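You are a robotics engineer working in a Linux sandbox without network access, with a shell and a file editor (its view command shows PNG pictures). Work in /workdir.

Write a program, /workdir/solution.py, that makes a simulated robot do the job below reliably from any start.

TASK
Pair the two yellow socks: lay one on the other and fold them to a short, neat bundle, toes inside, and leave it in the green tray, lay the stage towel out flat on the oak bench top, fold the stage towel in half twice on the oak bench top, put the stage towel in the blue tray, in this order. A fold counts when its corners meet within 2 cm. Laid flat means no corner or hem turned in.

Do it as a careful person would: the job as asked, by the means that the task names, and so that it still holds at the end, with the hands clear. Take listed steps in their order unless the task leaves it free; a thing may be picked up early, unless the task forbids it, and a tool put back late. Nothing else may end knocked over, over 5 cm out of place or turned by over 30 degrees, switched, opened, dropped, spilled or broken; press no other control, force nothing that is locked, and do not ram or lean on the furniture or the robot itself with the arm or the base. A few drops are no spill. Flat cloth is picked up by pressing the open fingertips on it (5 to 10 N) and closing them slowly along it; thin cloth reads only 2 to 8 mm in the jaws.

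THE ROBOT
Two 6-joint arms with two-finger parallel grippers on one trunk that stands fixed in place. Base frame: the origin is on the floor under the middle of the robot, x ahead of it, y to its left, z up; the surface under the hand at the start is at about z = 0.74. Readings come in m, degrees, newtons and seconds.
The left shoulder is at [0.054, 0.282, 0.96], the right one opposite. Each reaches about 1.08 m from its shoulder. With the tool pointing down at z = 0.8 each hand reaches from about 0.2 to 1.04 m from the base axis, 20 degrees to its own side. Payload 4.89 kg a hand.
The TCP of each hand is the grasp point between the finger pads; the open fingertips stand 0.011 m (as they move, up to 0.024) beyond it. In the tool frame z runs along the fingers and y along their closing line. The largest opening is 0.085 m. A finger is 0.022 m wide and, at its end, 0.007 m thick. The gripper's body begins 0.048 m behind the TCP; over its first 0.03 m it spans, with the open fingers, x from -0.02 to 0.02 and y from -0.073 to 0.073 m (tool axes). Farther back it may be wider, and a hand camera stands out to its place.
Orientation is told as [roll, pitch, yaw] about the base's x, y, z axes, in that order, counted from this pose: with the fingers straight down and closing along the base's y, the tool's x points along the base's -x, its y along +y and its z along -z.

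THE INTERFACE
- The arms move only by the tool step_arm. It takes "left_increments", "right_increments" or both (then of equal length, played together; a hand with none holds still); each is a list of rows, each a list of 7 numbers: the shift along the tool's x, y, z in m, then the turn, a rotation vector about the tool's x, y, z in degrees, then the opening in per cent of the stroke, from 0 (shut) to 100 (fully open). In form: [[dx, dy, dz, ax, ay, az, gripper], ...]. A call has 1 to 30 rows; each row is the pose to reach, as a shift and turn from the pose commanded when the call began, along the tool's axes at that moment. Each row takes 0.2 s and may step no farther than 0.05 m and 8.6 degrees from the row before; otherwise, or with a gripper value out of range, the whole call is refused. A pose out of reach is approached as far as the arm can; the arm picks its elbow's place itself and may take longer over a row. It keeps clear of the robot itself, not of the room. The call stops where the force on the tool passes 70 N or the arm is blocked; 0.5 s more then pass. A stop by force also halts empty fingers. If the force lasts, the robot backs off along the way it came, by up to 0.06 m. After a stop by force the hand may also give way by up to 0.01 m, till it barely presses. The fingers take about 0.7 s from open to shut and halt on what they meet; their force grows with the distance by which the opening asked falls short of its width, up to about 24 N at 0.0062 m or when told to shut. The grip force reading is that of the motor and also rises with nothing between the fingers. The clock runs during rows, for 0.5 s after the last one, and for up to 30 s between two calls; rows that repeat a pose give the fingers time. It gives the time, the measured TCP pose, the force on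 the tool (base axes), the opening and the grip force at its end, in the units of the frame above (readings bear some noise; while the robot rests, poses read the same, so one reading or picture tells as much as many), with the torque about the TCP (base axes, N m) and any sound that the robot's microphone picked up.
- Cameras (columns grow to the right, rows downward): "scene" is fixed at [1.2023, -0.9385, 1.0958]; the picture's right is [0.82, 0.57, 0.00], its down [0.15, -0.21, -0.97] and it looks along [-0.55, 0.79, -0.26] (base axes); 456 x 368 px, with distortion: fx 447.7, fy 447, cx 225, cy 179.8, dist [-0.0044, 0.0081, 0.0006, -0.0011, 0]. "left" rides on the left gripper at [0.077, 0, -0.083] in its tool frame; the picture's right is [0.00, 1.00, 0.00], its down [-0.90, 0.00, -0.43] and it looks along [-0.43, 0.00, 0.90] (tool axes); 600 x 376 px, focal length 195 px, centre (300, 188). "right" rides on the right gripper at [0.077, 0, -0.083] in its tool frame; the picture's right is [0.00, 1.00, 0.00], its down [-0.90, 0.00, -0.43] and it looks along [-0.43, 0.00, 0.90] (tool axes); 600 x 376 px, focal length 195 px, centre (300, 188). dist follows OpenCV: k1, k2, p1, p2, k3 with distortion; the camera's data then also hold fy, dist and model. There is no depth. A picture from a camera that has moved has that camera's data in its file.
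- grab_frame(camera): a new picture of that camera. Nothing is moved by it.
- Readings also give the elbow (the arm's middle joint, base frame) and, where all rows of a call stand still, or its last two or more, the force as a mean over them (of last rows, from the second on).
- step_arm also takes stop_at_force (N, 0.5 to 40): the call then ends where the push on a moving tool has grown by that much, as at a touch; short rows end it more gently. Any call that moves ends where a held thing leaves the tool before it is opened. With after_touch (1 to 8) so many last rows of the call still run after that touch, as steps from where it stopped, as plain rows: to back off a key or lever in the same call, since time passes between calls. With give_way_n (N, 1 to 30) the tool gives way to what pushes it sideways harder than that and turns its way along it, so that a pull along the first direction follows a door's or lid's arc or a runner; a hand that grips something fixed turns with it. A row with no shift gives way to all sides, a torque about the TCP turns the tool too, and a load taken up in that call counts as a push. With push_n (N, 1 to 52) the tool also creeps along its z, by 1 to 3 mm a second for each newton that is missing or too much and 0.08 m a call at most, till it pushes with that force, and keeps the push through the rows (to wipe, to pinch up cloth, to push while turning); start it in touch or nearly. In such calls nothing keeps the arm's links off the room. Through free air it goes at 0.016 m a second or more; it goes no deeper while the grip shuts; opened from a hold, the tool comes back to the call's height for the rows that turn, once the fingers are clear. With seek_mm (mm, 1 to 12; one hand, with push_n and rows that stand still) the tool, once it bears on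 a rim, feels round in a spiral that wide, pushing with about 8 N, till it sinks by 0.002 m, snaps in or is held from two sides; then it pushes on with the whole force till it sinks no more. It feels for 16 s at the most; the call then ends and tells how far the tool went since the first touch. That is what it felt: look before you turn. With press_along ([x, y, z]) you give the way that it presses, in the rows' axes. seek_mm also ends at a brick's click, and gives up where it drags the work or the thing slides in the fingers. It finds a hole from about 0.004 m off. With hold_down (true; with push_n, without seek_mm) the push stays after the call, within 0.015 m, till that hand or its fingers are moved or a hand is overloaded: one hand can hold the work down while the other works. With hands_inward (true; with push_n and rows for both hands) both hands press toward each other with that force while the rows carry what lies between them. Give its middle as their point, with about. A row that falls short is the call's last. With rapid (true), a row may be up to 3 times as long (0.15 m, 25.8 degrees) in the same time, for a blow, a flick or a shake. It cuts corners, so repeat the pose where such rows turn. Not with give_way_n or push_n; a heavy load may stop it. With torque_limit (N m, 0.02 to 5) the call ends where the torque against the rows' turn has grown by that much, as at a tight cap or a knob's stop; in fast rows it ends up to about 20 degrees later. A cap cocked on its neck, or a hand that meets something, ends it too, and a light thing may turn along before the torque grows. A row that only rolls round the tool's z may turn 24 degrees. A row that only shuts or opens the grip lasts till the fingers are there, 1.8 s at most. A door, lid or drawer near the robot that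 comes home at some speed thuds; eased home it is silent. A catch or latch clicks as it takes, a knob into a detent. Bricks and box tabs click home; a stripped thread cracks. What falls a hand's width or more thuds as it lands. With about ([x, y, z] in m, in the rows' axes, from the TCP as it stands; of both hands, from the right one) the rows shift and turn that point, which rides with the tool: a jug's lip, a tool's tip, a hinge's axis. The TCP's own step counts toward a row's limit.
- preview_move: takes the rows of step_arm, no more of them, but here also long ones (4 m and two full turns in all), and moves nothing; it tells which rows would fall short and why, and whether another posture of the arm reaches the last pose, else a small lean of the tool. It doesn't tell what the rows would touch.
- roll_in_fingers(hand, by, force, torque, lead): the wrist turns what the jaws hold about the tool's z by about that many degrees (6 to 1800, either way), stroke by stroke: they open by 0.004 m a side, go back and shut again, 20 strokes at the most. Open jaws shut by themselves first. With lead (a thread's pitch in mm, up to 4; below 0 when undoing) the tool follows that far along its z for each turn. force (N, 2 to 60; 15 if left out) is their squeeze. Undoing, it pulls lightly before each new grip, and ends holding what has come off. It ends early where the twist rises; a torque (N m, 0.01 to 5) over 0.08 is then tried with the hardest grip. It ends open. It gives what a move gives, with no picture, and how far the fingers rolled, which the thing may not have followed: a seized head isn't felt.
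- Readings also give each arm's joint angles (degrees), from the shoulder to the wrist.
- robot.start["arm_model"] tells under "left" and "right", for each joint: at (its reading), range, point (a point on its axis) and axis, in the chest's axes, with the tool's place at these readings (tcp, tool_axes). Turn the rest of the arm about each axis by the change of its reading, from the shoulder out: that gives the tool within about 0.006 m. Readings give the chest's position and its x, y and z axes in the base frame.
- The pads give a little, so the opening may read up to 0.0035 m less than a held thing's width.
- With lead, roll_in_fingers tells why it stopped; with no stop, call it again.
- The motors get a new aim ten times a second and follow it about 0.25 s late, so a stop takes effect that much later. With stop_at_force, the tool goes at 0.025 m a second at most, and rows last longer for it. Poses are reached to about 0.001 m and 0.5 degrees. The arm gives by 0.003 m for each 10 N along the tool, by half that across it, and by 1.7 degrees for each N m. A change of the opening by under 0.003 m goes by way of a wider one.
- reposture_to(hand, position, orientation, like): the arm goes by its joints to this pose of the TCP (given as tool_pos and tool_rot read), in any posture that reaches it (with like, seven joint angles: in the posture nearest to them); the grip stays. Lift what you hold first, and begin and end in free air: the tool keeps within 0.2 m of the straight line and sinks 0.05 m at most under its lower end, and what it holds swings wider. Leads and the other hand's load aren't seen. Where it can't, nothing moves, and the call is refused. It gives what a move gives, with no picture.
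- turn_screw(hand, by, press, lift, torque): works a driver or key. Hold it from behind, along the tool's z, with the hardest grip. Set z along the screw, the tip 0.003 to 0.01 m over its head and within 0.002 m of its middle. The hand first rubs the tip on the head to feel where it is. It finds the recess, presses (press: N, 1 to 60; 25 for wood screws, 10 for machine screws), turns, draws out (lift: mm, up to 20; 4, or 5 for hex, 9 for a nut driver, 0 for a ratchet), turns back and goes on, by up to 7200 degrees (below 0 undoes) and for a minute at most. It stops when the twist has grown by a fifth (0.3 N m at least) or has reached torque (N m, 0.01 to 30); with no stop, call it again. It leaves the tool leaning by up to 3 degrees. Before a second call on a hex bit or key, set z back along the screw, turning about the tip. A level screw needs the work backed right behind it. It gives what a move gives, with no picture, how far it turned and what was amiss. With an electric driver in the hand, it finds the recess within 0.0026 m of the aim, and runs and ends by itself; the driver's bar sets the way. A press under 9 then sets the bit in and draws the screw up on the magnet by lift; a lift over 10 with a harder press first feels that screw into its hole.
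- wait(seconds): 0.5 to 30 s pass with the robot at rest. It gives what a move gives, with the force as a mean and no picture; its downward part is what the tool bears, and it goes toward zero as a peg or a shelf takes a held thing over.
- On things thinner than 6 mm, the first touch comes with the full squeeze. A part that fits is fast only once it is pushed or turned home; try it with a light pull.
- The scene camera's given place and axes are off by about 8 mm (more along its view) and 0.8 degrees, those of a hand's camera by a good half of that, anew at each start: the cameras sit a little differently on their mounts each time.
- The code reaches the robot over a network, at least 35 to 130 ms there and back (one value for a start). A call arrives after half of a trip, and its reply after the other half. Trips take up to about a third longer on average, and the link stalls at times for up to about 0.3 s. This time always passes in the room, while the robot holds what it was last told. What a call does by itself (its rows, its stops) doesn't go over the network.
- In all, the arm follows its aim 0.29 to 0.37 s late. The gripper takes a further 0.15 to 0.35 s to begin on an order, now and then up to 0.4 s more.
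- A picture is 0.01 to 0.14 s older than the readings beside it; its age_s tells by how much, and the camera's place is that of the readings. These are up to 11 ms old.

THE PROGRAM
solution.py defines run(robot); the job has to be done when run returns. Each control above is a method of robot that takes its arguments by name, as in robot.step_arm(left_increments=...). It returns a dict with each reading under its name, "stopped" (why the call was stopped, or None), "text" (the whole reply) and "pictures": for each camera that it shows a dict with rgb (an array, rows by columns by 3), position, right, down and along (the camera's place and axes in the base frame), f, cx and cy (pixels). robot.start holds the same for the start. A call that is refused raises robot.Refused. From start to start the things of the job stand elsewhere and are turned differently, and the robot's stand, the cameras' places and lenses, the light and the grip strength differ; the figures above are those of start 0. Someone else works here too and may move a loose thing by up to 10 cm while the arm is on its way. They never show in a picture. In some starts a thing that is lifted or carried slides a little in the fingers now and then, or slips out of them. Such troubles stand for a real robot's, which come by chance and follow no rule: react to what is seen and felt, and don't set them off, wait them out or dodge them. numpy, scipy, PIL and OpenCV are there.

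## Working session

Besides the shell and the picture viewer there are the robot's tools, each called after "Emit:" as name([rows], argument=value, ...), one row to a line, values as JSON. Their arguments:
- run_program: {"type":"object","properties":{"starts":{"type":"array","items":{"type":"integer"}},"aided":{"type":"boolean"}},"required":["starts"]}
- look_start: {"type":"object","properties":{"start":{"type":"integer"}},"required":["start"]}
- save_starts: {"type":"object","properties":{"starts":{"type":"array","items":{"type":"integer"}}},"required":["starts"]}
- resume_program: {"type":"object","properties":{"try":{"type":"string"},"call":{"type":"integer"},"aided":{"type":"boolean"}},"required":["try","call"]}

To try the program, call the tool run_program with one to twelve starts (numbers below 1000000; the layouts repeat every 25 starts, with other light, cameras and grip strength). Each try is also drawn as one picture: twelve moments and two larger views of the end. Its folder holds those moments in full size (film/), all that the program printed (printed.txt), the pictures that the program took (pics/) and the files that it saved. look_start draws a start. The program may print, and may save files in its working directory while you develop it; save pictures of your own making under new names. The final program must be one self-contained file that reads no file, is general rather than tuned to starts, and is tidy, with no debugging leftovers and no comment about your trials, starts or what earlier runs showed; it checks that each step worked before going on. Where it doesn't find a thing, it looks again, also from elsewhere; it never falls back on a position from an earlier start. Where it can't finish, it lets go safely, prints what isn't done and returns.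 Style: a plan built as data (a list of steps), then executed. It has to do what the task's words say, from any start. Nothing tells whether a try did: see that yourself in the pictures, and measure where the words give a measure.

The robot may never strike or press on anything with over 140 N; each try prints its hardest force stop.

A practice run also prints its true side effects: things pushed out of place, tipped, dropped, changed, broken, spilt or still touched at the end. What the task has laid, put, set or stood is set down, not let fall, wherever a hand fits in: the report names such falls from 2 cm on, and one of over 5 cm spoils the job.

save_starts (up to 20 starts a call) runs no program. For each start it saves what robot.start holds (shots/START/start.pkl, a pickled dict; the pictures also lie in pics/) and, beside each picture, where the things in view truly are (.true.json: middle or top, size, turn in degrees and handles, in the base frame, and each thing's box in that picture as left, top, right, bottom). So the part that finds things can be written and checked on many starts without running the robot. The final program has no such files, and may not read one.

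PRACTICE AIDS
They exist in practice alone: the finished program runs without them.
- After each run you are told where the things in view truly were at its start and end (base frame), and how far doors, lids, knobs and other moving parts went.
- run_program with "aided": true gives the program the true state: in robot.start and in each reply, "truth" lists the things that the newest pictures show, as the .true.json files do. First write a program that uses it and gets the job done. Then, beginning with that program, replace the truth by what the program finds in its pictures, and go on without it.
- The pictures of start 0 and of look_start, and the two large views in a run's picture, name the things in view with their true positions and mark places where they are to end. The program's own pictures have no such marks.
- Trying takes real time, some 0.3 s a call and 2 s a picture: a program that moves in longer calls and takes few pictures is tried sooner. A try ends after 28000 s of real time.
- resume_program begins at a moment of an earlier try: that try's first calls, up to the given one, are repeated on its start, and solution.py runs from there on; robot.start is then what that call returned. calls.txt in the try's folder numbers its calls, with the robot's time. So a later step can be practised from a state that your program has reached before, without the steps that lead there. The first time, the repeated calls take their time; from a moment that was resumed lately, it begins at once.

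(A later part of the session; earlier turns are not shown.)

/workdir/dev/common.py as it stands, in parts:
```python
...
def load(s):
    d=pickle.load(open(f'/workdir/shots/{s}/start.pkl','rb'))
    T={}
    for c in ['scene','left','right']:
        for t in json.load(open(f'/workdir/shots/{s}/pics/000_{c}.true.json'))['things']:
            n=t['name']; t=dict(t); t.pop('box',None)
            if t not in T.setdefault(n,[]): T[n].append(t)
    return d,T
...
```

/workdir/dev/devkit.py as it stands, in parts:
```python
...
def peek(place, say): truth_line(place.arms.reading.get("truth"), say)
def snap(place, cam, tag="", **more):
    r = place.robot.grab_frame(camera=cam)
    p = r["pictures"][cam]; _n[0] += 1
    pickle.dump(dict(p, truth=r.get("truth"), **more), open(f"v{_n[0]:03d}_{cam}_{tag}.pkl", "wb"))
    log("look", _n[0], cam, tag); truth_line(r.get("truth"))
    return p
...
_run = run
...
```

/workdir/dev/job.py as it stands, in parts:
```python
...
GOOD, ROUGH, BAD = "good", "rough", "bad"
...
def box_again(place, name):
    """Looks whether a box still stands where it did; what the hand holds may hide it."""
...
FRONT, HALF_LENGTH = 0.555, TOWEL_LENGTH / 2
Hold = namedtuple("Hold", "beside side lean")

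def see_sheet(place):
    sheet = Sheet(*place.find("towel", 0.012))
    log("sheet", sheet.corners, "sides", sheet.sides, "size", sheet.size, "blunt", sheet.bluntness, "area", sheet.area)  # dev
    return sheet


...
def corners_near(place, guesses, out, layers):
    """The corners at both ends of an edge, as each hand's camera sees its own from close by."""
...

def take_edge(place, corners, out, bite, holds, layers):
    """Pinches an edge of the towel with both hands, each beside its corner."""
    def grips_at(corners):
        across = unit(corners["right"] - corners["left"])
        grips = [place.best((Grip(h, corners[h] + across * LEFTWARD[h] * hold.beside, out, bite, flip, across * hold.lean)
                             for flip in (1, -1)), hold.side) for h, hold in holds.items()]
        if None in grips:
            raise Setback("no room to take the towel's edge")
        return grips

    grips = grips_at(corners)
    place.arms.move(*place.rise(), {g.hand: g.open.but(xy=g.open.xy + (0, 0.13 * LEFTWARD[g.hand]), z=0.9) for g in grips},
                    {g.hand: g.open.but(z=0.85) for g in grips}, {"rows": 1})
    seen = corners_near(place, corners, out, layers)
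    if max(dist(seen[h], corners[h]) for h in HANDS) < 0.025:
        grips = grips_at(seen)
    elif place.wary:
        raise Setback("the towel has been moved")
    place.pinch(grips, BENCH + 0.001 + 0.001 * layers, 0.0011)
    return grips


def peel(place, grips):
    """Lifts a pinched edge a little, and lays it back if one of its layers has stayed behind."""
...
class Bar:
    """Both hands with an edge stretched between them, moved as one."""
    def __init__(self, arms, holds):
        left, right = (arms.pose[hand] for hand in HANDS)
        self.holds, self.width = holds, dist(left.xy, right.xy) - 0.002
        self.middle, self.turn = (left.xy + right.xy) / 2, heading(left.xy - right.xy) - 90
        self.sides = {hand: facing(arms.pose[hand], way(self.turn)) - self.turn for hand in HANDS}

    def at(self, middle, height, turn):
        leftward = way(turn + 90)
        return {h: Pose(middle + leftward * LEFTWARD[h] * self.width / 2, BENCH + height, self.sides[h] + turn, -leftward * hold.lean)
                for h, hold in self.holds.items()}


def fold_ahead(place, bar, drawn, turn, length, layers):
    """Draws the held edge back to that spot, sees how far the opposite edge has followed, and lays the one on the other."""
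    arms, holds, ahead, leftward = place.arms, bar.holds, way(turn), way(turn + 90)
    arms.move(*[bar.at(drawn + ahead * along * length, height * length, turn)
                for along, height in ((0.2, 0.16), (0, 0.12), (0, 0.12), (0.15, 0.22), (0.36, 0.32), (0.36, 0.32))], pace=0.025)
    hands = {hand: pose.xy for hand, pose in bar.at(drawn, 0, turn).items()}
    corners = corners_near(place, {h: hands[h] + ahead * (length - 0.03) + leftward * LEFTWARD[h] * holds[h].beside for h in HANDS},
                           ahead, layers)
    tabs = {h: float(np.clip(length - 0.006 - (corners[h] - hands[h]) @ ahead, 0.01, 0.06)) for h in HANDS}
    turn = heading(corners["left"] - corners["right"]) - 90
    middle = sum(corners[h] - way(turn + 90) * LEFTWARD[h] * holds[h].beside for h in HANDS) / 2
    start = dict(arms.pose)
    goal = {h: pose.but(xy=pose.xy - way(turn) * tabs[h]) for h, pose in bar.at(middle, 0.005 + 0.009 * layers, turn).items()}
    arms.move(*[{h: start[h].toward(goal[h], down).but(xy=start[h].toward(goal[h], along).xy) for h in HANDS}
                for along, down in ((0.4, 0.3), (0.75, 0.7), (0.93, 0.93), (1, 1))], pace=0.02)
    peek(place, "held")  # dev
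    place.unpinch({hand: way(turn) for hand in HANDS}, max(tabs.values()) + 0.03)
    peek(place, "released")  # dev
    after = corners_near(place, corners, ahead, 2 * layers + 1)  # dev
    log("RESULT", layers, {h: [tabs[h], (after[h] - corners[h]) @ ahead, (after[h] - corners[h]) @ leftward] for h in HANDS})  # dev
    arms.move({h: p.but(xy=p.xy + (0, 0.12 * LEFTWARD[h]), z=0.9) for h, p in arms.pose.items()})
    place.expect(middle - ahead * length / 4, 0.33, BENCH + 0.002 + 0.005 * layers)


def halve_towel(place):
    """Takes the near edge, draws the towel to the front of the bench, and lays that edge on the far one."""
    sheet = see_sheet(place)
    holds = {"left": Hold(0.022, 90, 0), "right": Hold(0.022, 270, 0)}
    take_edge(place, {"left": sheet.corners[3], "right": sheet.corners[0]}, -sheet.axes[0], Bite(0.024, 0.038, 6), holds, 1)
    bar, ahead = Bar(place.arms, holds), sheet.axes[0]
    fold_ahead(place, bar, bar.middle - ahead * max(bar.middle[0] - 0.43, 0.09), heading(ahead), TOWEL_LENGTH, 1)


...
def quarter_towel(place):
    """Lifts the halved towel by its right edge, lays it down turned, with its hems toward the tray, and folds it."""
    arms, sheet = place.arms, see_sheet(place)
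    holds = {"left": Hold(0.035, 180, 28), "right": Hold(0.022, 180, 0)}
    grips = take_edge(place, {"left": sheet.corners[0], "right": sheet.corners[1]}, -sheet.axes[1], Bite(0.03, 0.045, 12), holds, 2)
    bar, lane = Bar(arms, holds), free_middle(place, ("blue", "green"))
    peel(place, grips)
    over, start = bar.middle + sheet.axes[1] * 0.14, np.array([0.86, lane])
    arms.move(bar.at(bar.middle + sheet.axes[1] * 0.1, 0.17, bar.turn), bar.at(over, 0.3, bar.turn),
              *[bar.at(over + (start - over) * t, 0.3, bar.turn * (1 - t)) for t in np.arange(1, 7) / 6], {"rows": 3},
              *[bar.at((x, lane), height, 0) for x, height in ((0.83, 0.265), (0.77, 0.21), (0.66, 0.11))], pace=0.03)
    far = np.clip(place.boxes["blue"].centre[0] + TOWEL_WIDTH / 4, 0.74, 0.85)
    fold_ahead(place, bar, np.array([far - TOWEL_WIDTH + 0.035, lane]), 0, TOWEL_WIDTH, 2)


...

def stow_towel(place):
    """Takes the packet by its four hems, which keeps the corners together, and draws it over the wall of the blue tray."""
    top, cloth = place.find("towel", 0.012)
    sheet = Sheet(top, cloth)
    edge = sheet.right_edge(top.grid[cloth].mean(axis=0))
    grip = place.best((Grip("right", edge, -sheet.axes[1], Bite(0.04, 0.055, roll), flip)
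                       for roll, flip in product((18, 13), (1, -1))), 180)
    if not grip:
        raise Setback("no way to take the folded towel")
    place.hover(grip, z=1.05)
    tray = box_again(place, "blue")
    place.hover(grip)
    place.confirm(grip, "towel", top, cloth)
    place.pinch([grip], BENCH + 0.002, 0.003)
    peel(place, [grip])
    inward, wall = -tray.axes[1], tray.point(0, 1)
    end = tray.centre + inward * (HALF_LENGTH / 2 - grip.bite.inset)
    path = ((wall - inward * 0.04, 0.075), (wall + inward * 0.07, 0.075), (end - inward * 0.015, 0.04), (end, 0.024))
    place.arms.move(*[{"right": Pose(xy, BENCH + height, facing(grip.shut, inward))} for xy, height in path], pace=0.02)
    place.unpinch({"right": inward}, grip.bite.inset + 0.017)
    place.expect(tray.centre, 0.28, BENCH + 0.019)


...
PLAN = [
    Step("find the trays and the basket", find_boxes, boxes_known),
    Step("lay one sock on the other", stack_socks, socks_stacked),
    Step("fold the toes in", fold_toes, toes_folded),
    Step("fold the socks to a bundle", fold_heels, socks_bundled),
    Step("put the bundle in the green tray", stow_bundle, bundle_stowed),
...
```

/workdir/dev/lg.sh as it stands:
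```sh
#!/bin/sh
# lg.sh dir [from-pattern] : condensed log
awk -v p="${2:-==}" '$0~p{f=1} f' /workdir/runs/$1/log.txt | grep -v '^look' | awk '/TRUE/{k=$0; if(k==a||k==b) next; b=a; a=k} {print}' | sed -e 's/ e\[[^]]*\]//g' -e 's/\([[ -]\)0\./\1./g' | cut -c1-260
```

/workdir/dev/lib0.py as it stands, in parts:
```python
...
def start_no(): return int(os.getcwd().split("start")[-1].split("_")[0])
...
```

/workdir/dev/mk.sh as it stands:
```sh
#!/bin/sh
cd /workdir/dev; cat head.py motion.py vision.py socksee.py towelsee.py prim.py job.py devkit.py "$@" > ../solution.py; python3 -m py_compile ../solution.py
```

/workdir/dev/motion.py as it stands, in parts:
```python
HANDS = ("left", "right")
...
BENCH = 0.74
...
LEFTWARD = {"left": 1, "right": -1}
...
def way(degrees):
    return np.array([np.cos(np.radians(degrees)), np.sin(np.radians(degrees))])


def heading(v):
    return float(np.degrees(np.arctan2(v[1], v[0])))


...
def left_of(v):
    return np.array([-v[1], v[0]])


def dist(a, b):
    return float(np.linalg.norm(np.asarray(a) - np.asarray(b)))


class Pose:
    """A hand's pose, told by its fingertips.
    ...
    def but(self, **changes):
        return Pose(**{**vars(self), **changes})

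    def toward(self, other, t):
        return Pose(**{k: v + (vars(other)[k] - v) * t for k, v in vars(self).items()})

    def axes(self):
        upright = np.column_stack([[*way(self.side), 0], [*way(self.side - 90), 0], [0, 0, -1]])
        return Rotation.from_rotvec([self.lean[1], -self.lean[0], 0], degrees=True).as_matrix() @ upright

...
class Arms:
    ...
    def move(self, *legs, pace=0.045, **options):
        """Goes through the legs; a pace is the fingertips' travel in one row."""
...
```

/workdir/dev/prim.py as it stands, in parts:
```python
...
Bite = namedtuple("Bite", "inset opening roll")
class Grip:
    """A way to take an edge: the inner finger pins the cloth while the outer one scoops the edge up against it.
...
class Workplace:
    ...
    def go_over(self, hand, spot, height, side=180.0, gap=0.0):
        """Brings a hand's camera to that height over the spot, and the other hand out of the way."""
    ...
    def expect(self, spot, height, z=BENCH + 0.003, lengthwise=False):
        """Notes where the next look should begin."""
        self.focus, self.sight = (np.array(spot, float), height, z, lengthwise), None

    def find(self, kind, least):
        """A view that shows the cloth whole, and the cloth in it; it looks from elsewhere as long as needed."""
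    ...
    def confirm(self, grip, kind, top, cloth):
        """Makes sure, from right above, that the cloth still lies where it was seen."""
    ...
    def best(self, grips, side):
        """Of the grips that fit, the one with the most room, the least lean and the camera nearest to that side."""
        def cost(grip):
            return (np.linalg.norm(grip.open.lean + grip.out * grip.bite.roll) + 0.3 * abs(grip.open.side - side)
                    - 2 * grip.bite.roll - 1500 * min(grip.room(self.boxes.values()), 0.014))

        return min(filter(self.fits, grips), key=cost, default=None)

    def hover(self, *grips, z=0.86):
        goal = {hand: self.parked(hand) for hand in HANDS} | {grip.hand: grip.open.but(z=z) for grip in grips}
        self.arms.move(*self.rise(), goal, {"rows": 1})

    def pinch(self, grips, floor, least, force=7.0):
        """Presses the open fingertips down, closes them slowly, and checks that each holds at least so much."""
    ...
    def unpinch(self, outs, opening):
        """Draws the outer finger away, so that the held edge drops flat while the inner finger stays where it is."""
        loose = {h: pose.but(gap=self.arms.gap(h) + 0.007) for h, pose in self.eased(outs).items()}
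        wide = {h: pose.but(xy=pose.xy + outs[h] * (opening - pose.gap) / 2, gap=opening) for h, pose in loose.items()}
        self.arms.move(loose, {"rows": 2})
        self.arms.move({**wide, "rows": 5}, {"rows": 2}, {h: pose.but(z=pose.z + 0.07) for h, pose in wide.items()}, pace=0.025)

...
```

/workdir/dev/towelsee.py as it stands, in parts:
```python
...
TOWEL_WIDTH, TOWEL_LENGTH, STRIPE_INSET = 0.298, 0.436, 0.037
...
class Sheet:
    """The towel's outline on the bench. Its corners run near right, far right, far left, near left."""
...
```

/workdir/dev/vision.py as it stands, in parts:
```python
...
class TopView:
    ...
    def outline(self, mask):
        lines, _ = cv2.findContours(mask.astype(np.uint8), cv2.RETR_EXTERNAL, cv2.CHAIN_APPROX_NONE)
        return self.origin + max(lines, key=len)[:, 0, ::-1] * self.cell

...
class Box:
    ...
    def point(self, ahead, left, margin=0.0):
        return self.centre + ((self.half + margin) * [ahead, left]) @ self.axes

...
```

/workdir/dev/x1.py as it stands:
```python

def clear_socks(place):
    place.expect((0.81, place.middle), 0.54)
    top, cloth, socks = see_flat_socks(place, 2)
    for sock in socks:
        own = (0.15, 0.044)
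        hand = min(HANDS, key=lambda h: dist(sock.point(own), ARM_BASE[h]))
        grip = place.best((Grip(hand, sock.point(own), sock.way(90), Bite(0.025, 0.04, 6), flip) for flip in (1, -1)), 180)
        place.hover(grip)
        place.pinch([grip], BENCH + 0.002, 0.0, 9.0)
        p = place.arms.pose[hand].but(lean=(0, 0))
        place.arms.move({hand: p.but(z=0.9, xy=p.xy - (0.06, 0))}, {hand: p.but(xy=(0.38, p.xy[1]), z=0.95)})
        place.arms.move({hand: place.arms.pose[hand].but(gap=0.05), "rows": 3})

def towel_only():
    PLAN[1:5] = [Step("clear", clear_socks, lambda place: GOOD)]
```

View /workdir/view/a.png

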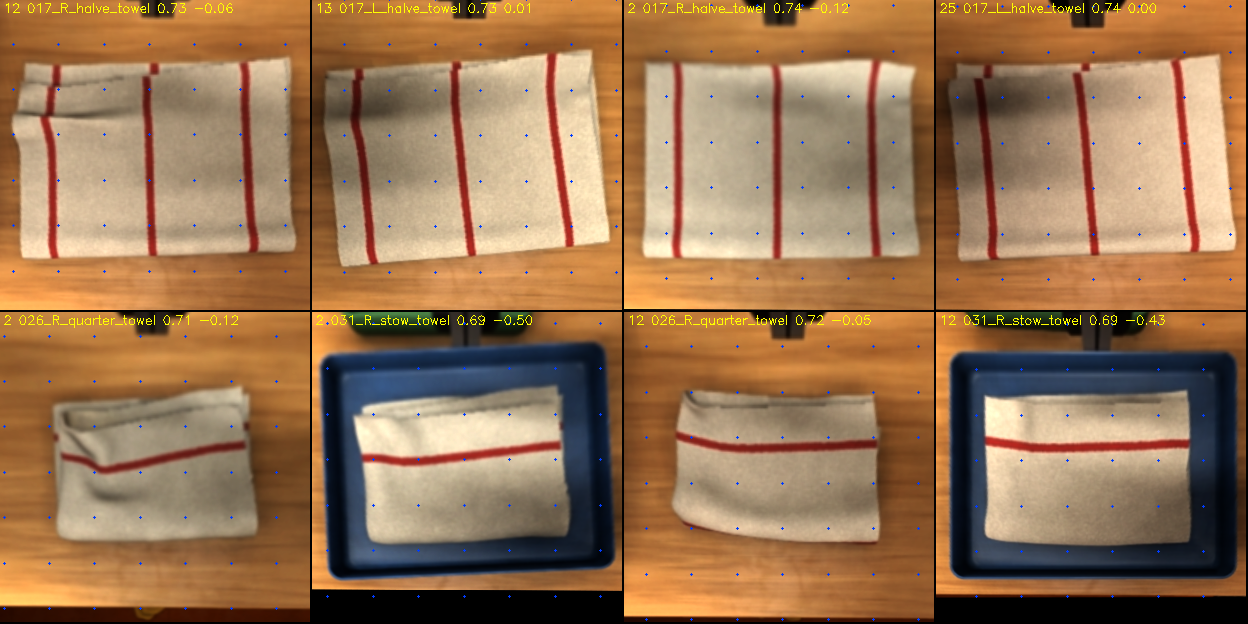

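```bash
cd /workdir; for s in 12 25 13 2; do echo "### $s"; dev/lg.sh 022_start$s '== halve' | awk '/RESULT/{exit} {print}' | sed -e 's/ s[0-9]* l\[[^]]*\]//g' | tail -15 | grep -v 'n3 \|n10 ' | cut -c1-220; done; cd dev; python3 - <<'E'
import pickle,cv2,numpy as np,glob
ims=[]
for r in ('12','25','13'):
  fs=sorted(glob.glob(f'/workdir/runs/022_start{r}/v*halve*.pkl'))[2:6]
  for i,f in enumerate(fs):
    im=pickle.load(open(f,'rb'))['rgb'][...,::-1]
    x0=[250,50,150,150][i]
    im=cv2.resize(np.ascontiguousarray(im[70:260,x0:x0+300]),None,fx=1.3,fy=1.3,interpolation=cv2.INTER_CUBIC)
    cv2.putText(im,r+' '+f.split('/')[-1][:12],(4,14),0,.5,(0,255,255),1); ims.append(im)
cv2.imwrite('/workdir/view/a.png',np.vstack([np.hstack(ims[i:i+4]) for i in (0,4,8)]))
E
```

```text
### 12
[108.4 +11] n11 {'push_n': 7.0}  l: [.596, .056, .745] F[-1.0, -1.4, 7.8] gap 3.9 r: [.597, -.198, .745] F[-1.9, 1.7, 6.9] gap 14.0
[110.1 +6] n2   l: [.596, .056, .757] F[.4, .2, -.4] gap 3.9 r: [.597, -.198, .757] F[.5, .6, .4] gap 2.6
[114.5 +17] n19   l: [.59, .056, .88] F[-.3, -.2, -.2] gap 3.9 r: [.584, -.197, .88] F[.4, .0, -.1] gap 2.6
   TRUE  [.654, -.061, .772] [[.549, -.208, .753], [.835, -.203, .753], [.827, .091, .743], [.56, .088, .756]] top .893 sides [.286, .294, .267, .296]
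corner left [.827, .091] off [-.012, .018]
   TRUE  [.654, -.061, .772] [[.549, -.208, .753], [.835, -.203, .753], [.827, .091, .743], [.56, .088, .756]] top .892 sides [.286, .294, .267, .296]
corner right [.837, -.204] off [.004, .02]
[118.3 +18] n15   l: [.791, .068, .754] F[-.2, -1.3, .8] gap 3.9 r: [.817, -.184, .754] F[.2, .4, -.5] gap 2.6
   TRUE held [.728, -.056, .747] [[.625, -.208, .745], [.839, -.203, .749], [.833, .091, .743], [.616, .091, .743]] top .769 sides [.214, .294, .217, .299]
   TRUE released [.728, -.056, .746] [[.625, -.208, .745], [.839, -.203, .75], [.833, .091, .743], [.615, .091, .743]] top .767 sides [.214, .294, .218, .299]
   TRUE  [.728, -.056, .746] [[.625, -.208, .745], [.839, -.203, .75], [.833, .091, .743], [.615, .091, .743]] top .767 sides [.214, .294, .218, .299]
corner left [.842, .091] off [.015, .0]
corner right [.835, -.206] off [-.002, -.002]
### 25
[103.0 +5] n4   l: [.585, .113, .745] F[-.3, .4, .2] gap 38.0 r: [.595, -.145, .745] F[.3, .6, .0] gap 38.3
[105.8 +11] n11 {'push_n': 7.0}  l: [.599, .114, .745] F[-1.8, .6, 7.9] gap 7.5 r: [.608, -.144, .745] F[-2.6, -1.2, 8.7] gap 2.8
[106.9 +4] n2   l: [.599, .114, .757] F[.5, -.5, .5] gap 7.2 r: [.608, -.144, .757] F[.4, 1.5, .7] gap 2.4
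[111.6 +18] n20   l: [.579, .111, .88] F[.3, -1.5, -1.2] gap 5.8 r: [.595, -.145, .88] F[.5, .1, .1] gap 2.4
   TRUE  [.659, -.008, .772] [[.565, -.164, .757], [.845, -.138, .751], [.83, .154, .746], [.549, .133, .758]] top .895 sides [.281, .292, .282, .297]
corner left [.826, .157] off [.001, .008]
corner right [.85, -.138] off [.005, .012]
[115.5 +18] n15   l: [.805, .135, .754] F[.8, -1.3, .2] gap 2.8 r: [.83, -.12, .754] F[-.4, -.2, .8] gap 2.4
   TRUE held [.737, .003, .747] [[.634, -.154, .744], [.85, -.139, .75], [.844, .153, .747], [.626, .145, .743]] top .771 sides [.217, .292, .218, .299]
   TRUE released [.737, .003, .746] [[.634, -.155, .744], [.85, -.14, .749], [.844, .153, .746], [.626, .145, .743]] top .76 sides [.217, .293, .218, .3]
   TRUE  [.737, .003, .746] [[.634, -.155, .744], [.85, -.14, .749], [.844, .153, .746], [.626, .145, .743]] top .76 sides [.217, .293, .218, .3]
corner left [.838, .157] off [.012, .0]
corner right [.86, -.139] off [.01, -.0]
### 13
[120.1 +11] n11 {'push_n': 7.0}  l: [.591, .124, .745] F[-1.7, -3.1, 6.2] gap 6.0 r: [.618, -.129, .745] F[-1.7, 1.7, 7.7] gap 3.3
[122.0 +6] n2   l: [.591, .124, .757] F[.2, -2.4, -.2] gap 3.2 r: [.618, -.129, .757] F[-.3, 1.1, .1] gap 3.3
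[126.8 +18] n20   l: [.574, .121, .88] F[.1, -.7, -.2] gap 3.2 r: [.601, -.13, .88] F[-.4, 1.1, .3] gap 3.3
   TRUE  [.653, .004, .776] [[.576, -.153, .756], [.838, -.125, .749], [.812, .17, .748], [.551, .144, .759]] top .892 sides [.263, .296, .262, .298]
corner left [.813, .169] off [-.006, -.001]
   TRUE  [.652, .004, .776] [[.576, -.153, .756], [.838, -.125, .749], [.812, .17, .748], [.551, .144, .759]] top .892 sides [.263, .296, .262, .298]
corner right [.842, -.12] off [-.009, .005]
[130.5 +16] n14   l: [.784, .147, .754] F[-.3, -.2, -.4] gap 3.5 r: [.808, -.104, .754] F[-.2, 1.0, 1.3] gap 3.3
   TRUE held [.727, .015, .747] [[.634, -.144, .746], [.847, -.122, .745], [.824, .171, .745], [.606, .153, .743]] top .768 sides [.214, .294, .219, .298]
   TRUE released [.729, .015, .746] [[.634, -.144, .745], [.846, -.124, .747], [.824, .171, .745], [.606, .153, .743]] top .761 sides [.213, .296, .219, .298]
   TRUE  [.729, .015, .746] [[.634, -.144, .745], [.846, -.124, .747], [.824, .171, .745], [.606, .153, .743]] top .761 sides [.213, .296, .219, .298]
corner left [.821, .173] off [.008, .004]
corner right [.846, -.124] off [.004, -.004]
### 2
[109.6 +12] n11 {'push_n': 7.0}  l: [.594, .008, .745] F[-2.3, -1.1, 7.0] gap 8.6 r: [.591, -.25, .745] F[-.6, .3, 6.4] gap 3.5
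[110.8 +4] n2   l: [.594, .008, .757] F[-.2, -2.0, .6] gap 8.6 r: [.591, -.25, .757] F[.8, 2.5, .5] gap 3.5
[115.3 +16] n19   l: [.585, .008, .88] F[.1, -1.0, .8] gap 8.6 r: [.589, -.249, .88] F[-.4, 1.3, -1.1] gap 3.5
   TRUE  [.658, -.123, .774] [[.569, -.271, .758], [.829, -.27, .749], [.838, .027, .743], [.557, .023, .758]] top .89 sides [.26, .297, .281, .294]
corner left [.836, .025] off [.002, -.008]
   TRUE  [.658, -.123, .774] [[.568, -.271, .758], [.829, -.27, .749], [.838, .027, .743], [.558, .023, .758]] top .89 sides [.261, .297, .28, .294]
corner right [.835, -.271] off [-.003, -.004]
[119.1 +17] n14   l: [.814, .005, .754] F[.7, -.9, -.2] gap 8.6 r: [.808, -.251, .754] F[.1, .3, .8] gap 3.5
   TRUE held [.734, -.124, .747] [[.632, -.274, .757], [.832, -.27, .748], [.843, .027, .743], [.625, .023, .743]] top .767 sides [.2, .297, .218, .297]
   TRUE released [.736, -.124, .746] [[.631, -.274, .756], [.833, -.271, .754], [.843, .027, .743], [.626, .023, .743]] top .763 sides [.202, .298, .217, .297]
   TRUE  [.736, -.124, .746] [[.631, -.274, .756], [.833, -.271, .754], [.843, .027, .743], [.626, .023, .743]] top .763 sides [.202, .298, .217, .297]
corner left [.84, .029] off [.004, .004]
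corner right [.831, -.271] off [-.004, .0]
```

View /workdir/view/a.png

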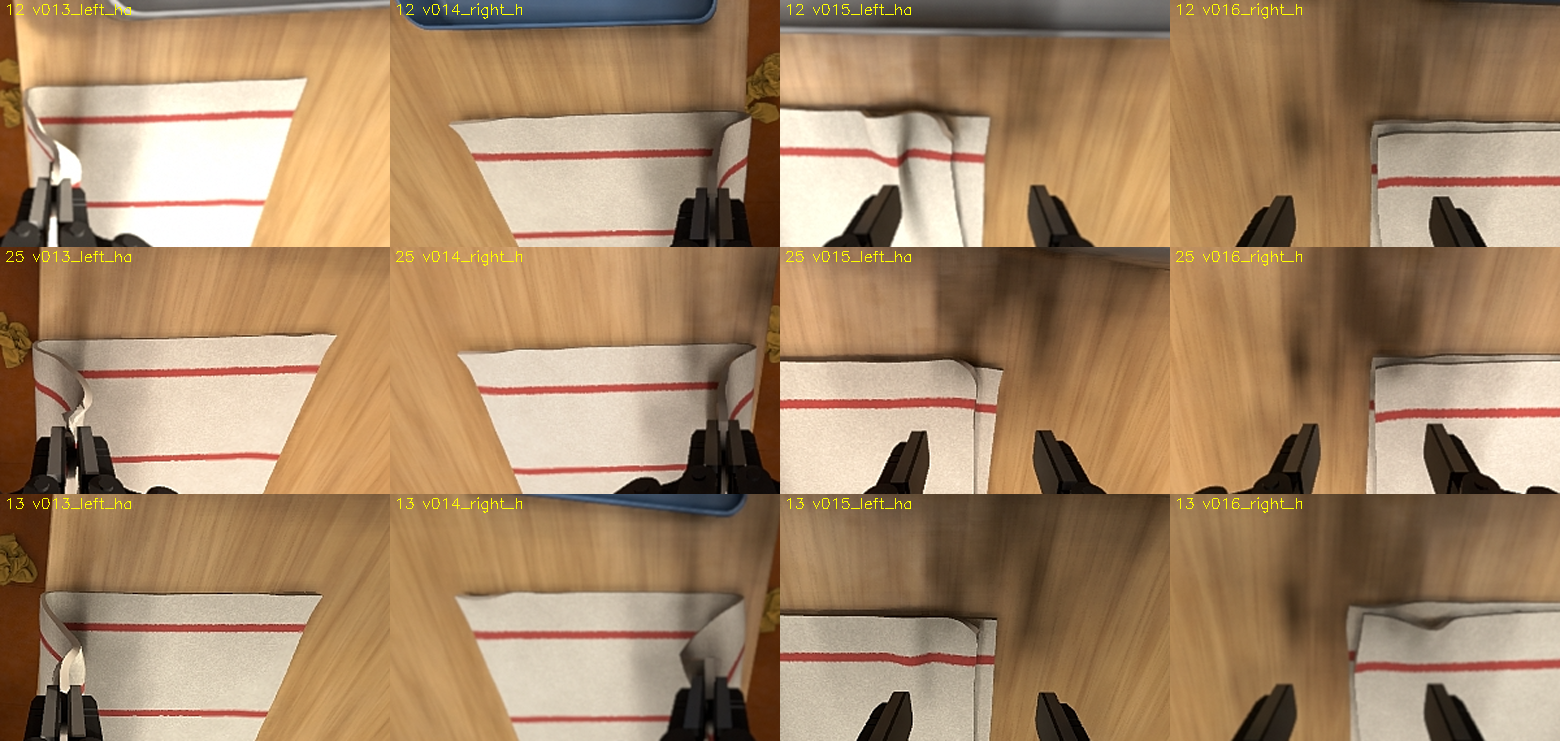

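```bash
cd /workdir; python3 - <<'E'
import pickle,glob
s=pickle.load(open(sorted(glob.glob('shots/*/start.pkl'))[0],'rb'))
for j in s['arm_model']['right']['joints'] if 'joints' in s['arm_model']['right'] else s['arm_model']['right'].items(): print(j)
E
grep -h 'NOTE' runs/022_start13/log.txt runs/022_start25/log.txt | cut -c1-700; dev/lg.sh 022_start13 '== quarter' | cut -c1-200 | head -20; dev/lg.sh 022_start12 '== quarter' | cut -c1-200 | head -24
```

```text
('at', [12.2, 2.91, 0.0, 94.53, 97.44, 89.99, 12.2])
('range', [[-170.0, 170.0], [-95.0, 112.0], [0.0, 0.0], [2.0, 164.0], [-66.0, 273.0], [-170.0, 170.0], [-175.0, 175.0]])
('point', [[0.06, -0.42, 0.0], [0.0309, -0.2851, 0.0], [0.0309, -0.2851, 0.0], [0.0796, -0.4086, 0.4245], [0.4595, -0.3265, 0.3737], [0.4327, -0.2024, 0.3737], [0.5304, -0.1812, 0.2737]])
('axis', [[0.0, 0.0, 1.0], [-0.2112, 0.9774, 0.0], [0.0, 0.0, 0.0], [-0.2112, 0.9774, 0.0], [0.2112, -0.9774, 0.0], [-0.9774, -0.2112, 0.0001], [-0.0001, 0.0001, -1.0]])
('slides', [False, False, False, False, False, False, False])
('tcp', [0.5304, -0.1812, 0.1316])
('tool_axes', [[-1.0, 0.0, 0.0001], [0.0, 1.0, 0.0001], [-0.0001, 0.0001, -1.0]])
   NOTE ['left hand out of reach, approached as far as the arm can: row 13 (row 13: the arm would meet the other arm; short by 0.009 m and 5.0 degrees)', 'right hand out of reach, approached as far as the arm can: row 13 (row 13: the arm would meet the other arm; short by 0.004 m and 3.0 degrees)']
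   NOTE ['left hand out of reach, approached as far as the arm can: row 12 (row 12: the arm would meet the other arm; short by 0.03 m and 0.0 degrees)']
   NOTE ['left hand out of reach, approached as far as the arm can: row 15 (row 15: the arm would meet the other arm; short by 0.015 m and 7.0 degrees)', 'right hand out of reach, approached as far as the arm can: row 15 (row 15: the arm would meet the other arm; short by 0.004 m and 4.0 degrees)']
   NOTE ['right hand out of reach, approached as far as the arm can: row 1 (row 1: the arm would meet the other arm; short by 0.033 m and 0.0 degrees)']
== quarter_towel
sheet [[.633, -.144], [.847, -.122], [.821, .17], [.604, .156]] sides [.216, .292, .217, .302] size [.219, .306] blunt .01 area .065
[143.8 +5] n13   l: [.667, -.133, .85] s185 l[27.0, 15.0] F[.6, -1.1, -.2] gap 45.3 r: [.825, -.116, .85] s185 l[-1.0, 12.0] F[-.8, .5, .4] gap 45.8
   TRUE  [.729, .015, .746] [[.634, -.144, .745], [.846, -.124, .747], [.824, .171, .745], [.606, .153, .743]] top .761 sides [.213, .296, .219, .298]
corner left [.631, -.141] off [-.002, .004]
corner right [.847, -.121] off [-.0, .001]
[145.6 +5] n4   l: [.665, -.13, .746] s185 l[27.0, 15.0] F[.0, 1.1, 1.2] gap 45.3 r: [.825, -.115, .746] s185 l[-1.0, 12.0] F[.0, .9, .7] gap 45.8
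[148.5 +13] n11 {'push_n': 7.0}  l: [.663, -.114, .746] s185 l[27.0, 15.0] F[-.2, -3.1, 6.6] gap 5.5 r: [.823, -.099, .746] s185 l[-1.0, 12.0] F[.0, -1.8, 7.0] gap 7.1
[150.4 +10] n2   l: [.663, -.114, .758] s185 l[27.0, 15.0] F[.3, .1, -.6] gap 5.5 r: [.823, -.099, .758] s185 l[-1.0, 12.0] F[-.4, -.4, -.2] gap 4.6
[152.0 +8] n4   l: [.663, -.078, .805] s185 l[27.0, 15.0] F[-.8, .4, .2] gap 5.5 r: [.821, -.063, .805] s185 l[-1.0, 12.0] F[.0, .0, .3] gap 4.6
   TRUE  [.726, .019, .759] [[.635, -.089, .811], [.847, -.062, .803], [.82, .166, .745], [.602, .141, .743]] top .828 sides [.214, .23, .219, .232]
peel left 0 110
peel right 0 110
[155.6 +21] n30   l: [.868, -.003, 1.04] s332 l[12.0, -6.0] F[-.5, -.2, -.2] gap 4.9 r: [.739, .066, 1.04] s332 l[.0, .0] F[.5, .2, -.5] gap 4.6
   NOTE ['left hand out of reach, approached as far as the arm can: row 13 (row 13: the arm would meet the other arm; short by .009 m and 5.0 degrees)', 'right hand out of reach, approached as far as 
TROUBLE out of reach
[159.0 +18] n13   l: [.784, .015, .76] s202 l[24.0, 10.0] F[3.4, 1.5, -.2] gap 4.9 r: [.916, .073, .76] s204 l[14.0, 9.0] F[-4.2, -.8, -.1] gap 4.6
   NOTE ['left hand out of reach, approached as far as the arm can: row 12 (row 12: the arm would meet the other arm; short by .03 m and .0 degrees)']
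== quarter_towel
sheet [[.621, -.214], [.838, -.208], [.829, .085], [.613, .093]] sides [.217, .293, .217, .307] size [.217, .311] blunt .016 area .065
[135.7 +7] n16   l: [.656, -.206, .85] s181 l[28.0, 13.0] F[.4, -.1, -.4] gap 44.7 r: [.815, -.201, .85] s181 l[-.0, 12.0] F[.4, .0, .8] gap 44.8
   TRUE  [.728, -.056, .746] [[.625, -.208, .745], [.839, -.203, .75], [.833, .091, .743], [.615, .091, .743]] top .767 sides [.214, .294, .218, .299]
corner left [.623, -.203] off [.002, .011]
corner right [.837, -.203] off [-.0, .005]
[137.3 +5] n4   l: [.658, -.196, .746] s181 l[28.0, 12.0] F[.1, -.5, -.3] gap 44.7 r: [.815, -.196, .746] s181 l[-.0, 12.0] F[1.0, .4, .1] gap 44.8
[140.1 +13] n11 {'push_n': 7.0}  l: [.658, -.18, .746] s181 l[28.0, 12.0] F[1.1, -2.7, 7.5] gap 7.7 r: [.815, -.18, .746] s181 l[-.0, 12.0] F[-.1, -2.6, 5.8] gap 6.8
[141.3 +7] n2   l: [.658, -.18, .758] s181 l[28.0, 12.0] F[-.1, -.2, .3] gap 6.5 r: [.815, -.18, .758] s181 l[-.0, 12.0] F[-.7, .2, .2] gap 5.5
[143.0 +8] n5   l: [.66, -.143, .805] s181 l[28.0, 12.0] F[1.1, -.8, -.6] gap 6.5 r: [.816, -.145, .805] s181 l[-.0, 12.0] F[-.7, .2, -.3] gap 5.5
   TRUE  [.728, -.052, .759] [[.631, -.153, .824], [.839, -.146, .805], [.835, .085, .743], [.616, .084, .743]] top .831 sides [.208, .231, .219, .237]
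peel left 0 113
peel right 0 113
[149.8 +32] n30   l: [.77, .01, .95] s90 l[-.0, -28.0] F[.3, -.2, -.4] gap 5.6 r: [.77, -.144, .95] s90 l[.0, .0] F[.1, .2, -.7] gap 5.5
[151.4 +8] n5   l: [.66, .01, .85] s90 l[-.0, -28.0] F[.2, -.2, .7] gap 5.6 r: [.66, -.144, .85] s90 l[.0, .0] F[-.1, -.2, .3] gap 5.5
[155.3 +16] n16   l: [.609, .01, .835] s90 l[-.0, -28.0] F[.1, -.7, .8] gap 5.6 r: [.609, -.144, .835] s90 l[.0, .0] F[.1, .1, .4] gap 5.5
   TRUE  [.652, -.055, .769] [[.576, -.161, .749], [.755, -.16, .743], [.765, .059, .743], [.6, .056, .744]] top .861 sides [.179, .219, .165, .218]
corner left [.776, .059] off [.006, .014]
corner right [.782, -.148] off [.012, .018]
[158.2 +18] n11   l: [.759, .025, .763] s92 l[1.0, -28.0] F[.0, -1.3, 1.0] gap 5.6 r: [.77, -.128, .763] s92 l[.0, .0] F[-1.1, .2, .9] gap 5.5
   TRUE held [.717, -.046, .754] [[.64, -.151, .748], [.786, -.145, .761], [.784, .06, .743], [.656, .062, .745]] top .786 sides [.146, .205, .128, .214]
[159.9 +10] n3   l: [.759, .025, .763] s92 l[1.0, -28.0] F[-.4, -.5, .5] gap 12.3 r: [.77, -.128, .763] s92 l[.0, .0] F[.0, -.0, .3] gap 12.5
[162.6 +12] n10   l: [.777, .026, .833] s92 l[1.0, -28.0] F[-.8, .2, -.6] gap 48.3 r: [.788, -.128, .833] s92 l[.0, .0] F[-.2, -.4, -.2] gap 47.9
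   TRUE released [.718, -.046, .753] [[.64, -.151, .746], [.796, -.146, .758], [.797, .049, .765], [.657, .063, .746]] top .78 sides [.156, .195, .141, .215]
```

```bash
cd /workdir/dev; python3 - <<'E'
import pickle,cv2,numpy as np,glob
ims=[]
for r in ('12','2'):
  fs=sorted(glob.glob(f'/workdir/runs/022_start{r}/v*quarter*.pkl'))[:8]
  for i,f in enumerate(fs):
    im=pickle.load(open(f,'rb'))['rgb'][...,::-1]
    x0=[150,150,150,150,220,220,150,150][i]
    im=cv2.resize(np.ascontiguousarray(im[60:290,x0:x0+300]),None,fx=1.25,fy=1.25,interpolation=cv2.INTER_CUBIC)
    cv2.putText(im,r+' '+f.split('/')[-1][:12],(4,14),0,.5,(0,255,255),1); ims.append(im)
cv2.imwrite('/workdir/view/a.png',np.vstack([np.hstack(ims[i:i+4]) for i in (0,4,8,12)]))
E
```

```text
(no output)
```

View /workdir/view/a.png

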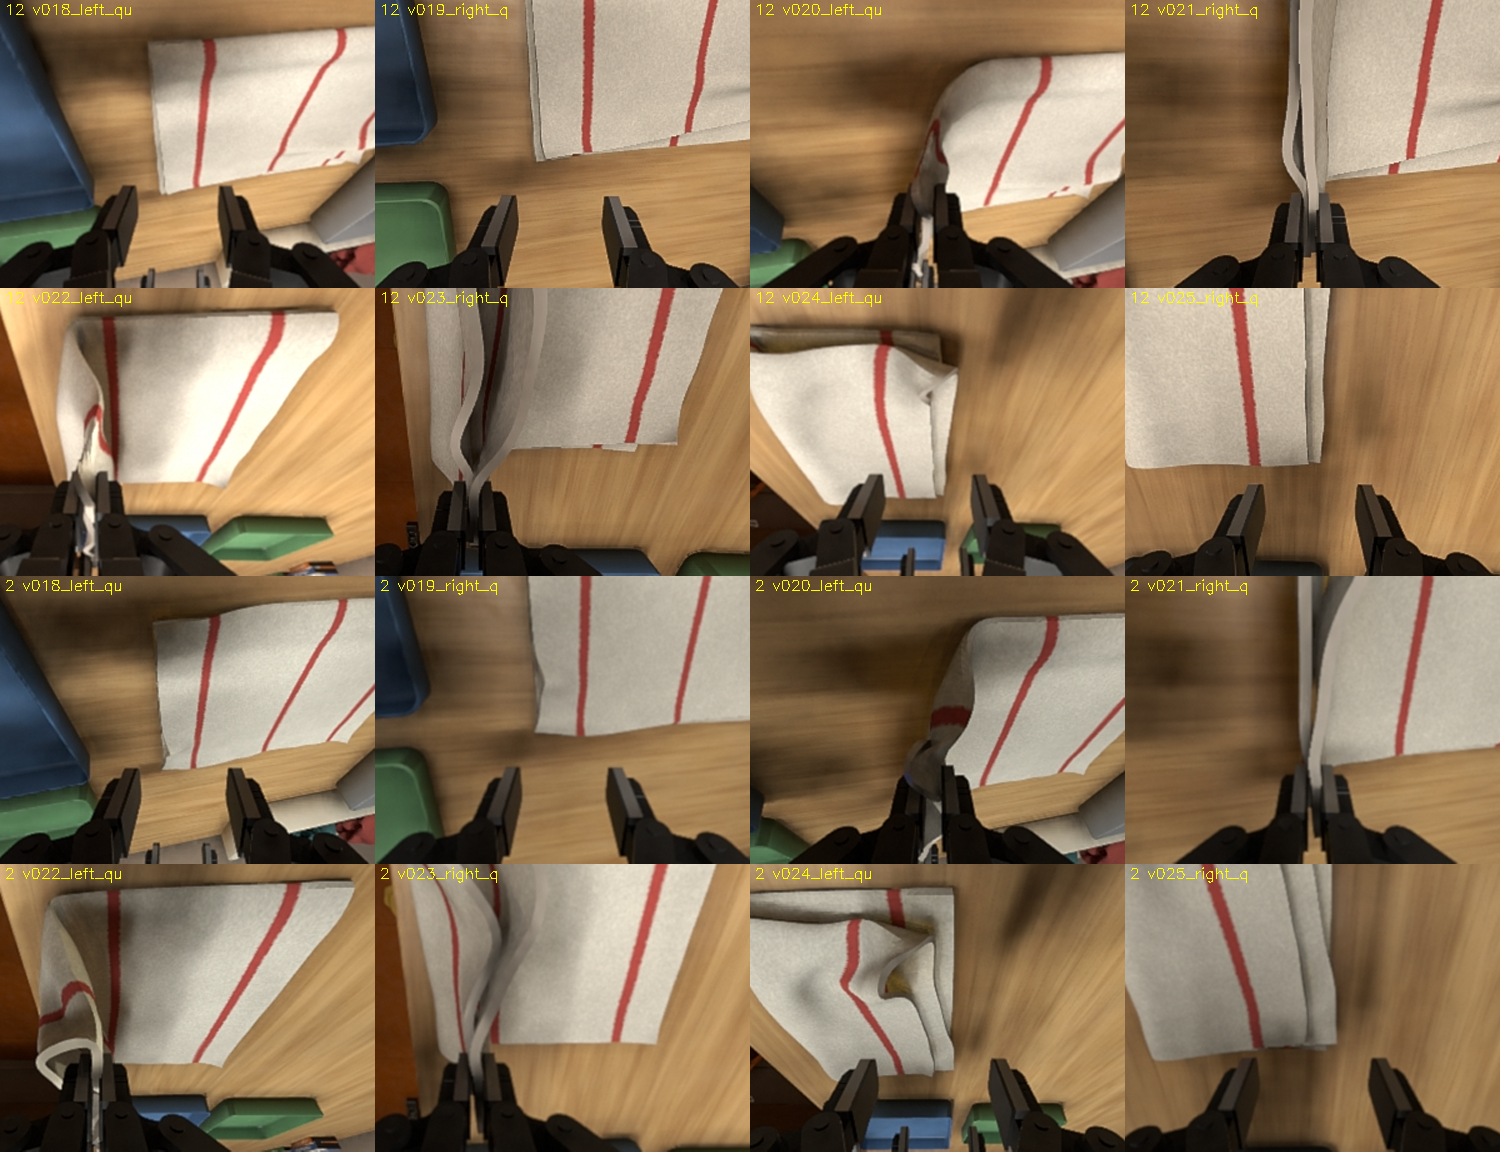

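```bash
cd /workdir/dev; python3 - <<'E'
s=open('job.py').read()
s=s.replace('''        self.middle, self.turn = (left.xy + right.xy) / 2, heading(left.xy - right.xy) - 90
''','''        self.middle, self.turn = (left.xy + right.xy) / 2, heading(left_of(right.xy - left.xy))
''')
a=s.index('def fold_ahead('); b=s.index('    peek(place, "held")')
s=s[:a]+'''def fold_ahead(place, bar, drawn, turn, length, layers, aside=0.0):
    """Draws the held edge back to that spot, sees how far the opposite edge has followed, and lays the one on the other."""
    arms, holds, ahead, leftward = place.arms, bar.holds, way(turn), way(turn + 90)
    arms.move(*[bar.at(drawn + ahead * along * length, height * length, turn)
                for along, height in ((0.1, 0.14), (0, 0.12), (0, 0.12), (0.12, 0.2), (0.26, 0.31), (0.26, 0.31))], pace=0.025)
    hands = {hand: pose.xy for hand, pose in bar.at(drawn, 0, turn).items()}
    corners = corners_near(place, {h: hands[h] + ahead * (length - 0.03) + leftward * LEFTWARD[h] * holds[h].beside for h in HANDS},
                           ahead, layers)
    tabs = {h: float(np.clip(length - 0.006 - (corners[h] - hands[h]) @ ahead, 0.01, 0.06)) for h in HANDS}
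    turn = heading(left_of(corners["right"] - corners["left"]))
    middle = sum(corners[h] + way(turn + 90) * (aside - LEFTWARD[h] * holds[h].beside) for h in HANDS) / 2
    goal = {h: pose.but(xy=pose.xy - way(turn) * tabs[h]) for h, pose in bar.at(middle, 0.013 + 0.007 * layers, turn).items()}
    peak = {h: arms.pose[h].toward(pose, 0.3).but(xy=(hands[h] + pose.xy) / 2, z=BENCH + 0.46 * dist(hands[h], pose.xy))
            for h, pose in goal.items()}
    arms.move(*[{h: peak[h].toward(goal[h], t).but(z=peak[h].toward(goal[h], t * t).z) for h in HANDS}
                for t in (0, 0.3, 0.55, 0.75, 0.9, 1)], pace=0.025)
'''+s[b:]
s=s.replace('heading(ahead), TOWEL_LENGTH, 1)','heading(ahead), TOWEL_LENGTH, 1, 0.005)')
s=s.replace('''Hold = namedtuple("Hold", "beside side lean")''','''Hold = namedtuple("Hold", "beside bite side lean")''')
s=s.replace('def take_edge(place, corners, out, bite, holds, layers):','def take_edge(place, corners, out, holds, layers):')
s=s.replace('hold.beside, out, bite, flip, across','hold.beside, out, hold.bite, flip, across')
s=s.replace('''    holds = {"left": Hold(0.022, 90, 0), "right": Hold(0.022, 270, 0)}
''','''    holds = {hand: Hold(0.022, Bite(0.024, 0.038, 6), 180 - 90 * LEFTWARD[hand], 0) for hand in HANDS}
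''').replace('-sheet.axes[0], Bite(0.024, 0.038, 6), holds, 1)','-sheet.axes[0], holds, 1)')
s=s.replace('''{"left": Hold(0.035, 180, 28), "right": Hold(0.022, 180, 0)}''','''{"left": Hold(0.03, Bite(0.036, 0.05, 10), 180, 22), "right": Hold(0.022, Bite(0.03, 0.045, 12), 180, 0)}''')
s=s.replace('-sheet.axes[1], Bite(0.03, 0.045, 12), holds, 2)','-sheet.axes[1], holds, 2)')
s=s.replace('''    place.hover(grip, z=1.05)
    tray = box_again(place, "blue")
''','''    place.go_over("right", place.boxes["blue"].centre, 0.42)
    tray = box_again(place, "blue")
''')
open('job.py','w').write(s)
E
cat > x2.py <<'E'

def quarter_b(place):
    arms, sheet = place.arms, see_sheet(place)
    holds = {"left": Hold(0.03, Bite(0.036, 0.05, 10), 180, 22), "right": Hold(0.022, Bite(0.03, 0.045, 12), 180, 0)}
    grips = take_edge(place, {"left": sheet.corners[0], "right": sheet.corners[1]}, -sheet.axes[1], holds, 2)
    bar = Bar(arms, holds)
    peel(place, grips)
    fold_ahead(place, bar, bar.middle - sheet.axes[1] * 0.03, heading(sheet.axes[1]), TOWEL_WIDTH, 2)
quarter_b.__name__ = "quarter_towel"

def stow_b(place):
    top, cloth = place.find("towel", 0.012)
    sheet, heart = Sheet(top, cloth), top.grid[cloth].mean(axis=0)
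    own = (sheet.outline - heart) @ sheet.axes.T
    edge = sheet.outline[np.where(np.abs(own[:, 1]) < 0.003, own[:, 0], -1).argmax()]
    grip = place.best((Grip("right", edge, sheet.axes[0], Bite(0.04, 0.055, roll), flip) for roll, flip in product((18, 13), (1, -1))), 270)
    place.go_over("right", place.boxes["blue"].centre, 0.42)
    tray = box_again(place, "blue")
    place.hover(grip)
    place.confirm(grip, "towel", top, cloth)
    place.pinch([grip], BENCH + 0.002, 0.003)
    peel(place, [grip])
    inward, wall = -tray.axes[1], tray.point(0, 1)
    lean = (grip.shut.lean @ left_of(grip.out))
    def held(xy, height, angle): return {"right": Pose(xy, BENCH + height, grip.shut.side + angle - heading(grip.out), way(angle + 90) * lean)}
    pivot, goal = grip.shut.xy - grip.out * 0.11, np.array([tray.centre[0], heart[1] - 0.07])
    a0, a1 = heading(grip.out), heading(inward)
    place.arms.move(*[held(pivot + (goal - pivot) * t + way(a0 + (a1 - a0) * t) * 0.105, 0.055, a0 + (a1 - a0) * t) for t in np.arange(0, 7) / 6], pace=0.02)
    snap(place, "right", "swung_towel", shift=place.cameras["right"].shift, oak=place.cameras["right"].oak)
    end = tray.centre + inward * (HALF_LENGTH / 2 - grip.bite.inset)
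    path = ((wall - inward * 0.04, 0.075), (wall + inward * 0.07, 0.075), (end - inward * 0.015, 0.04), (end, 0.024))
    place.arms.move(*[held(xy, height, a1) for xy, height in path], pace=0.02)
    place.unpinch({"right": inward}, grip.bite.inset + 0.017)
    place.expect(tray.centre, 0.28, BENCH + 0.019)
stow_b.__name__ = "stow_towel"

def main(robot):
    towel_only()
    if start_no() % 2:
        PLAN[-2] = PLAN[-2]._replace(action=quarter_b, check=lambda place: see_sheet(place) and GOOD)
        PLAN[-1] = PLAN[-1]._replace(action=stow_b)
    _run(robot)
E
./mk.sh x1.py x2.py; python3 - <<'E'
exec(open('/workdir/dev/ld.py').read())
print(heading(left_of(np.array([0,-1.]))), heading(left_of(np.array([1.,0.05]))))
E
```

```text
0.0 92.86240522611176
```

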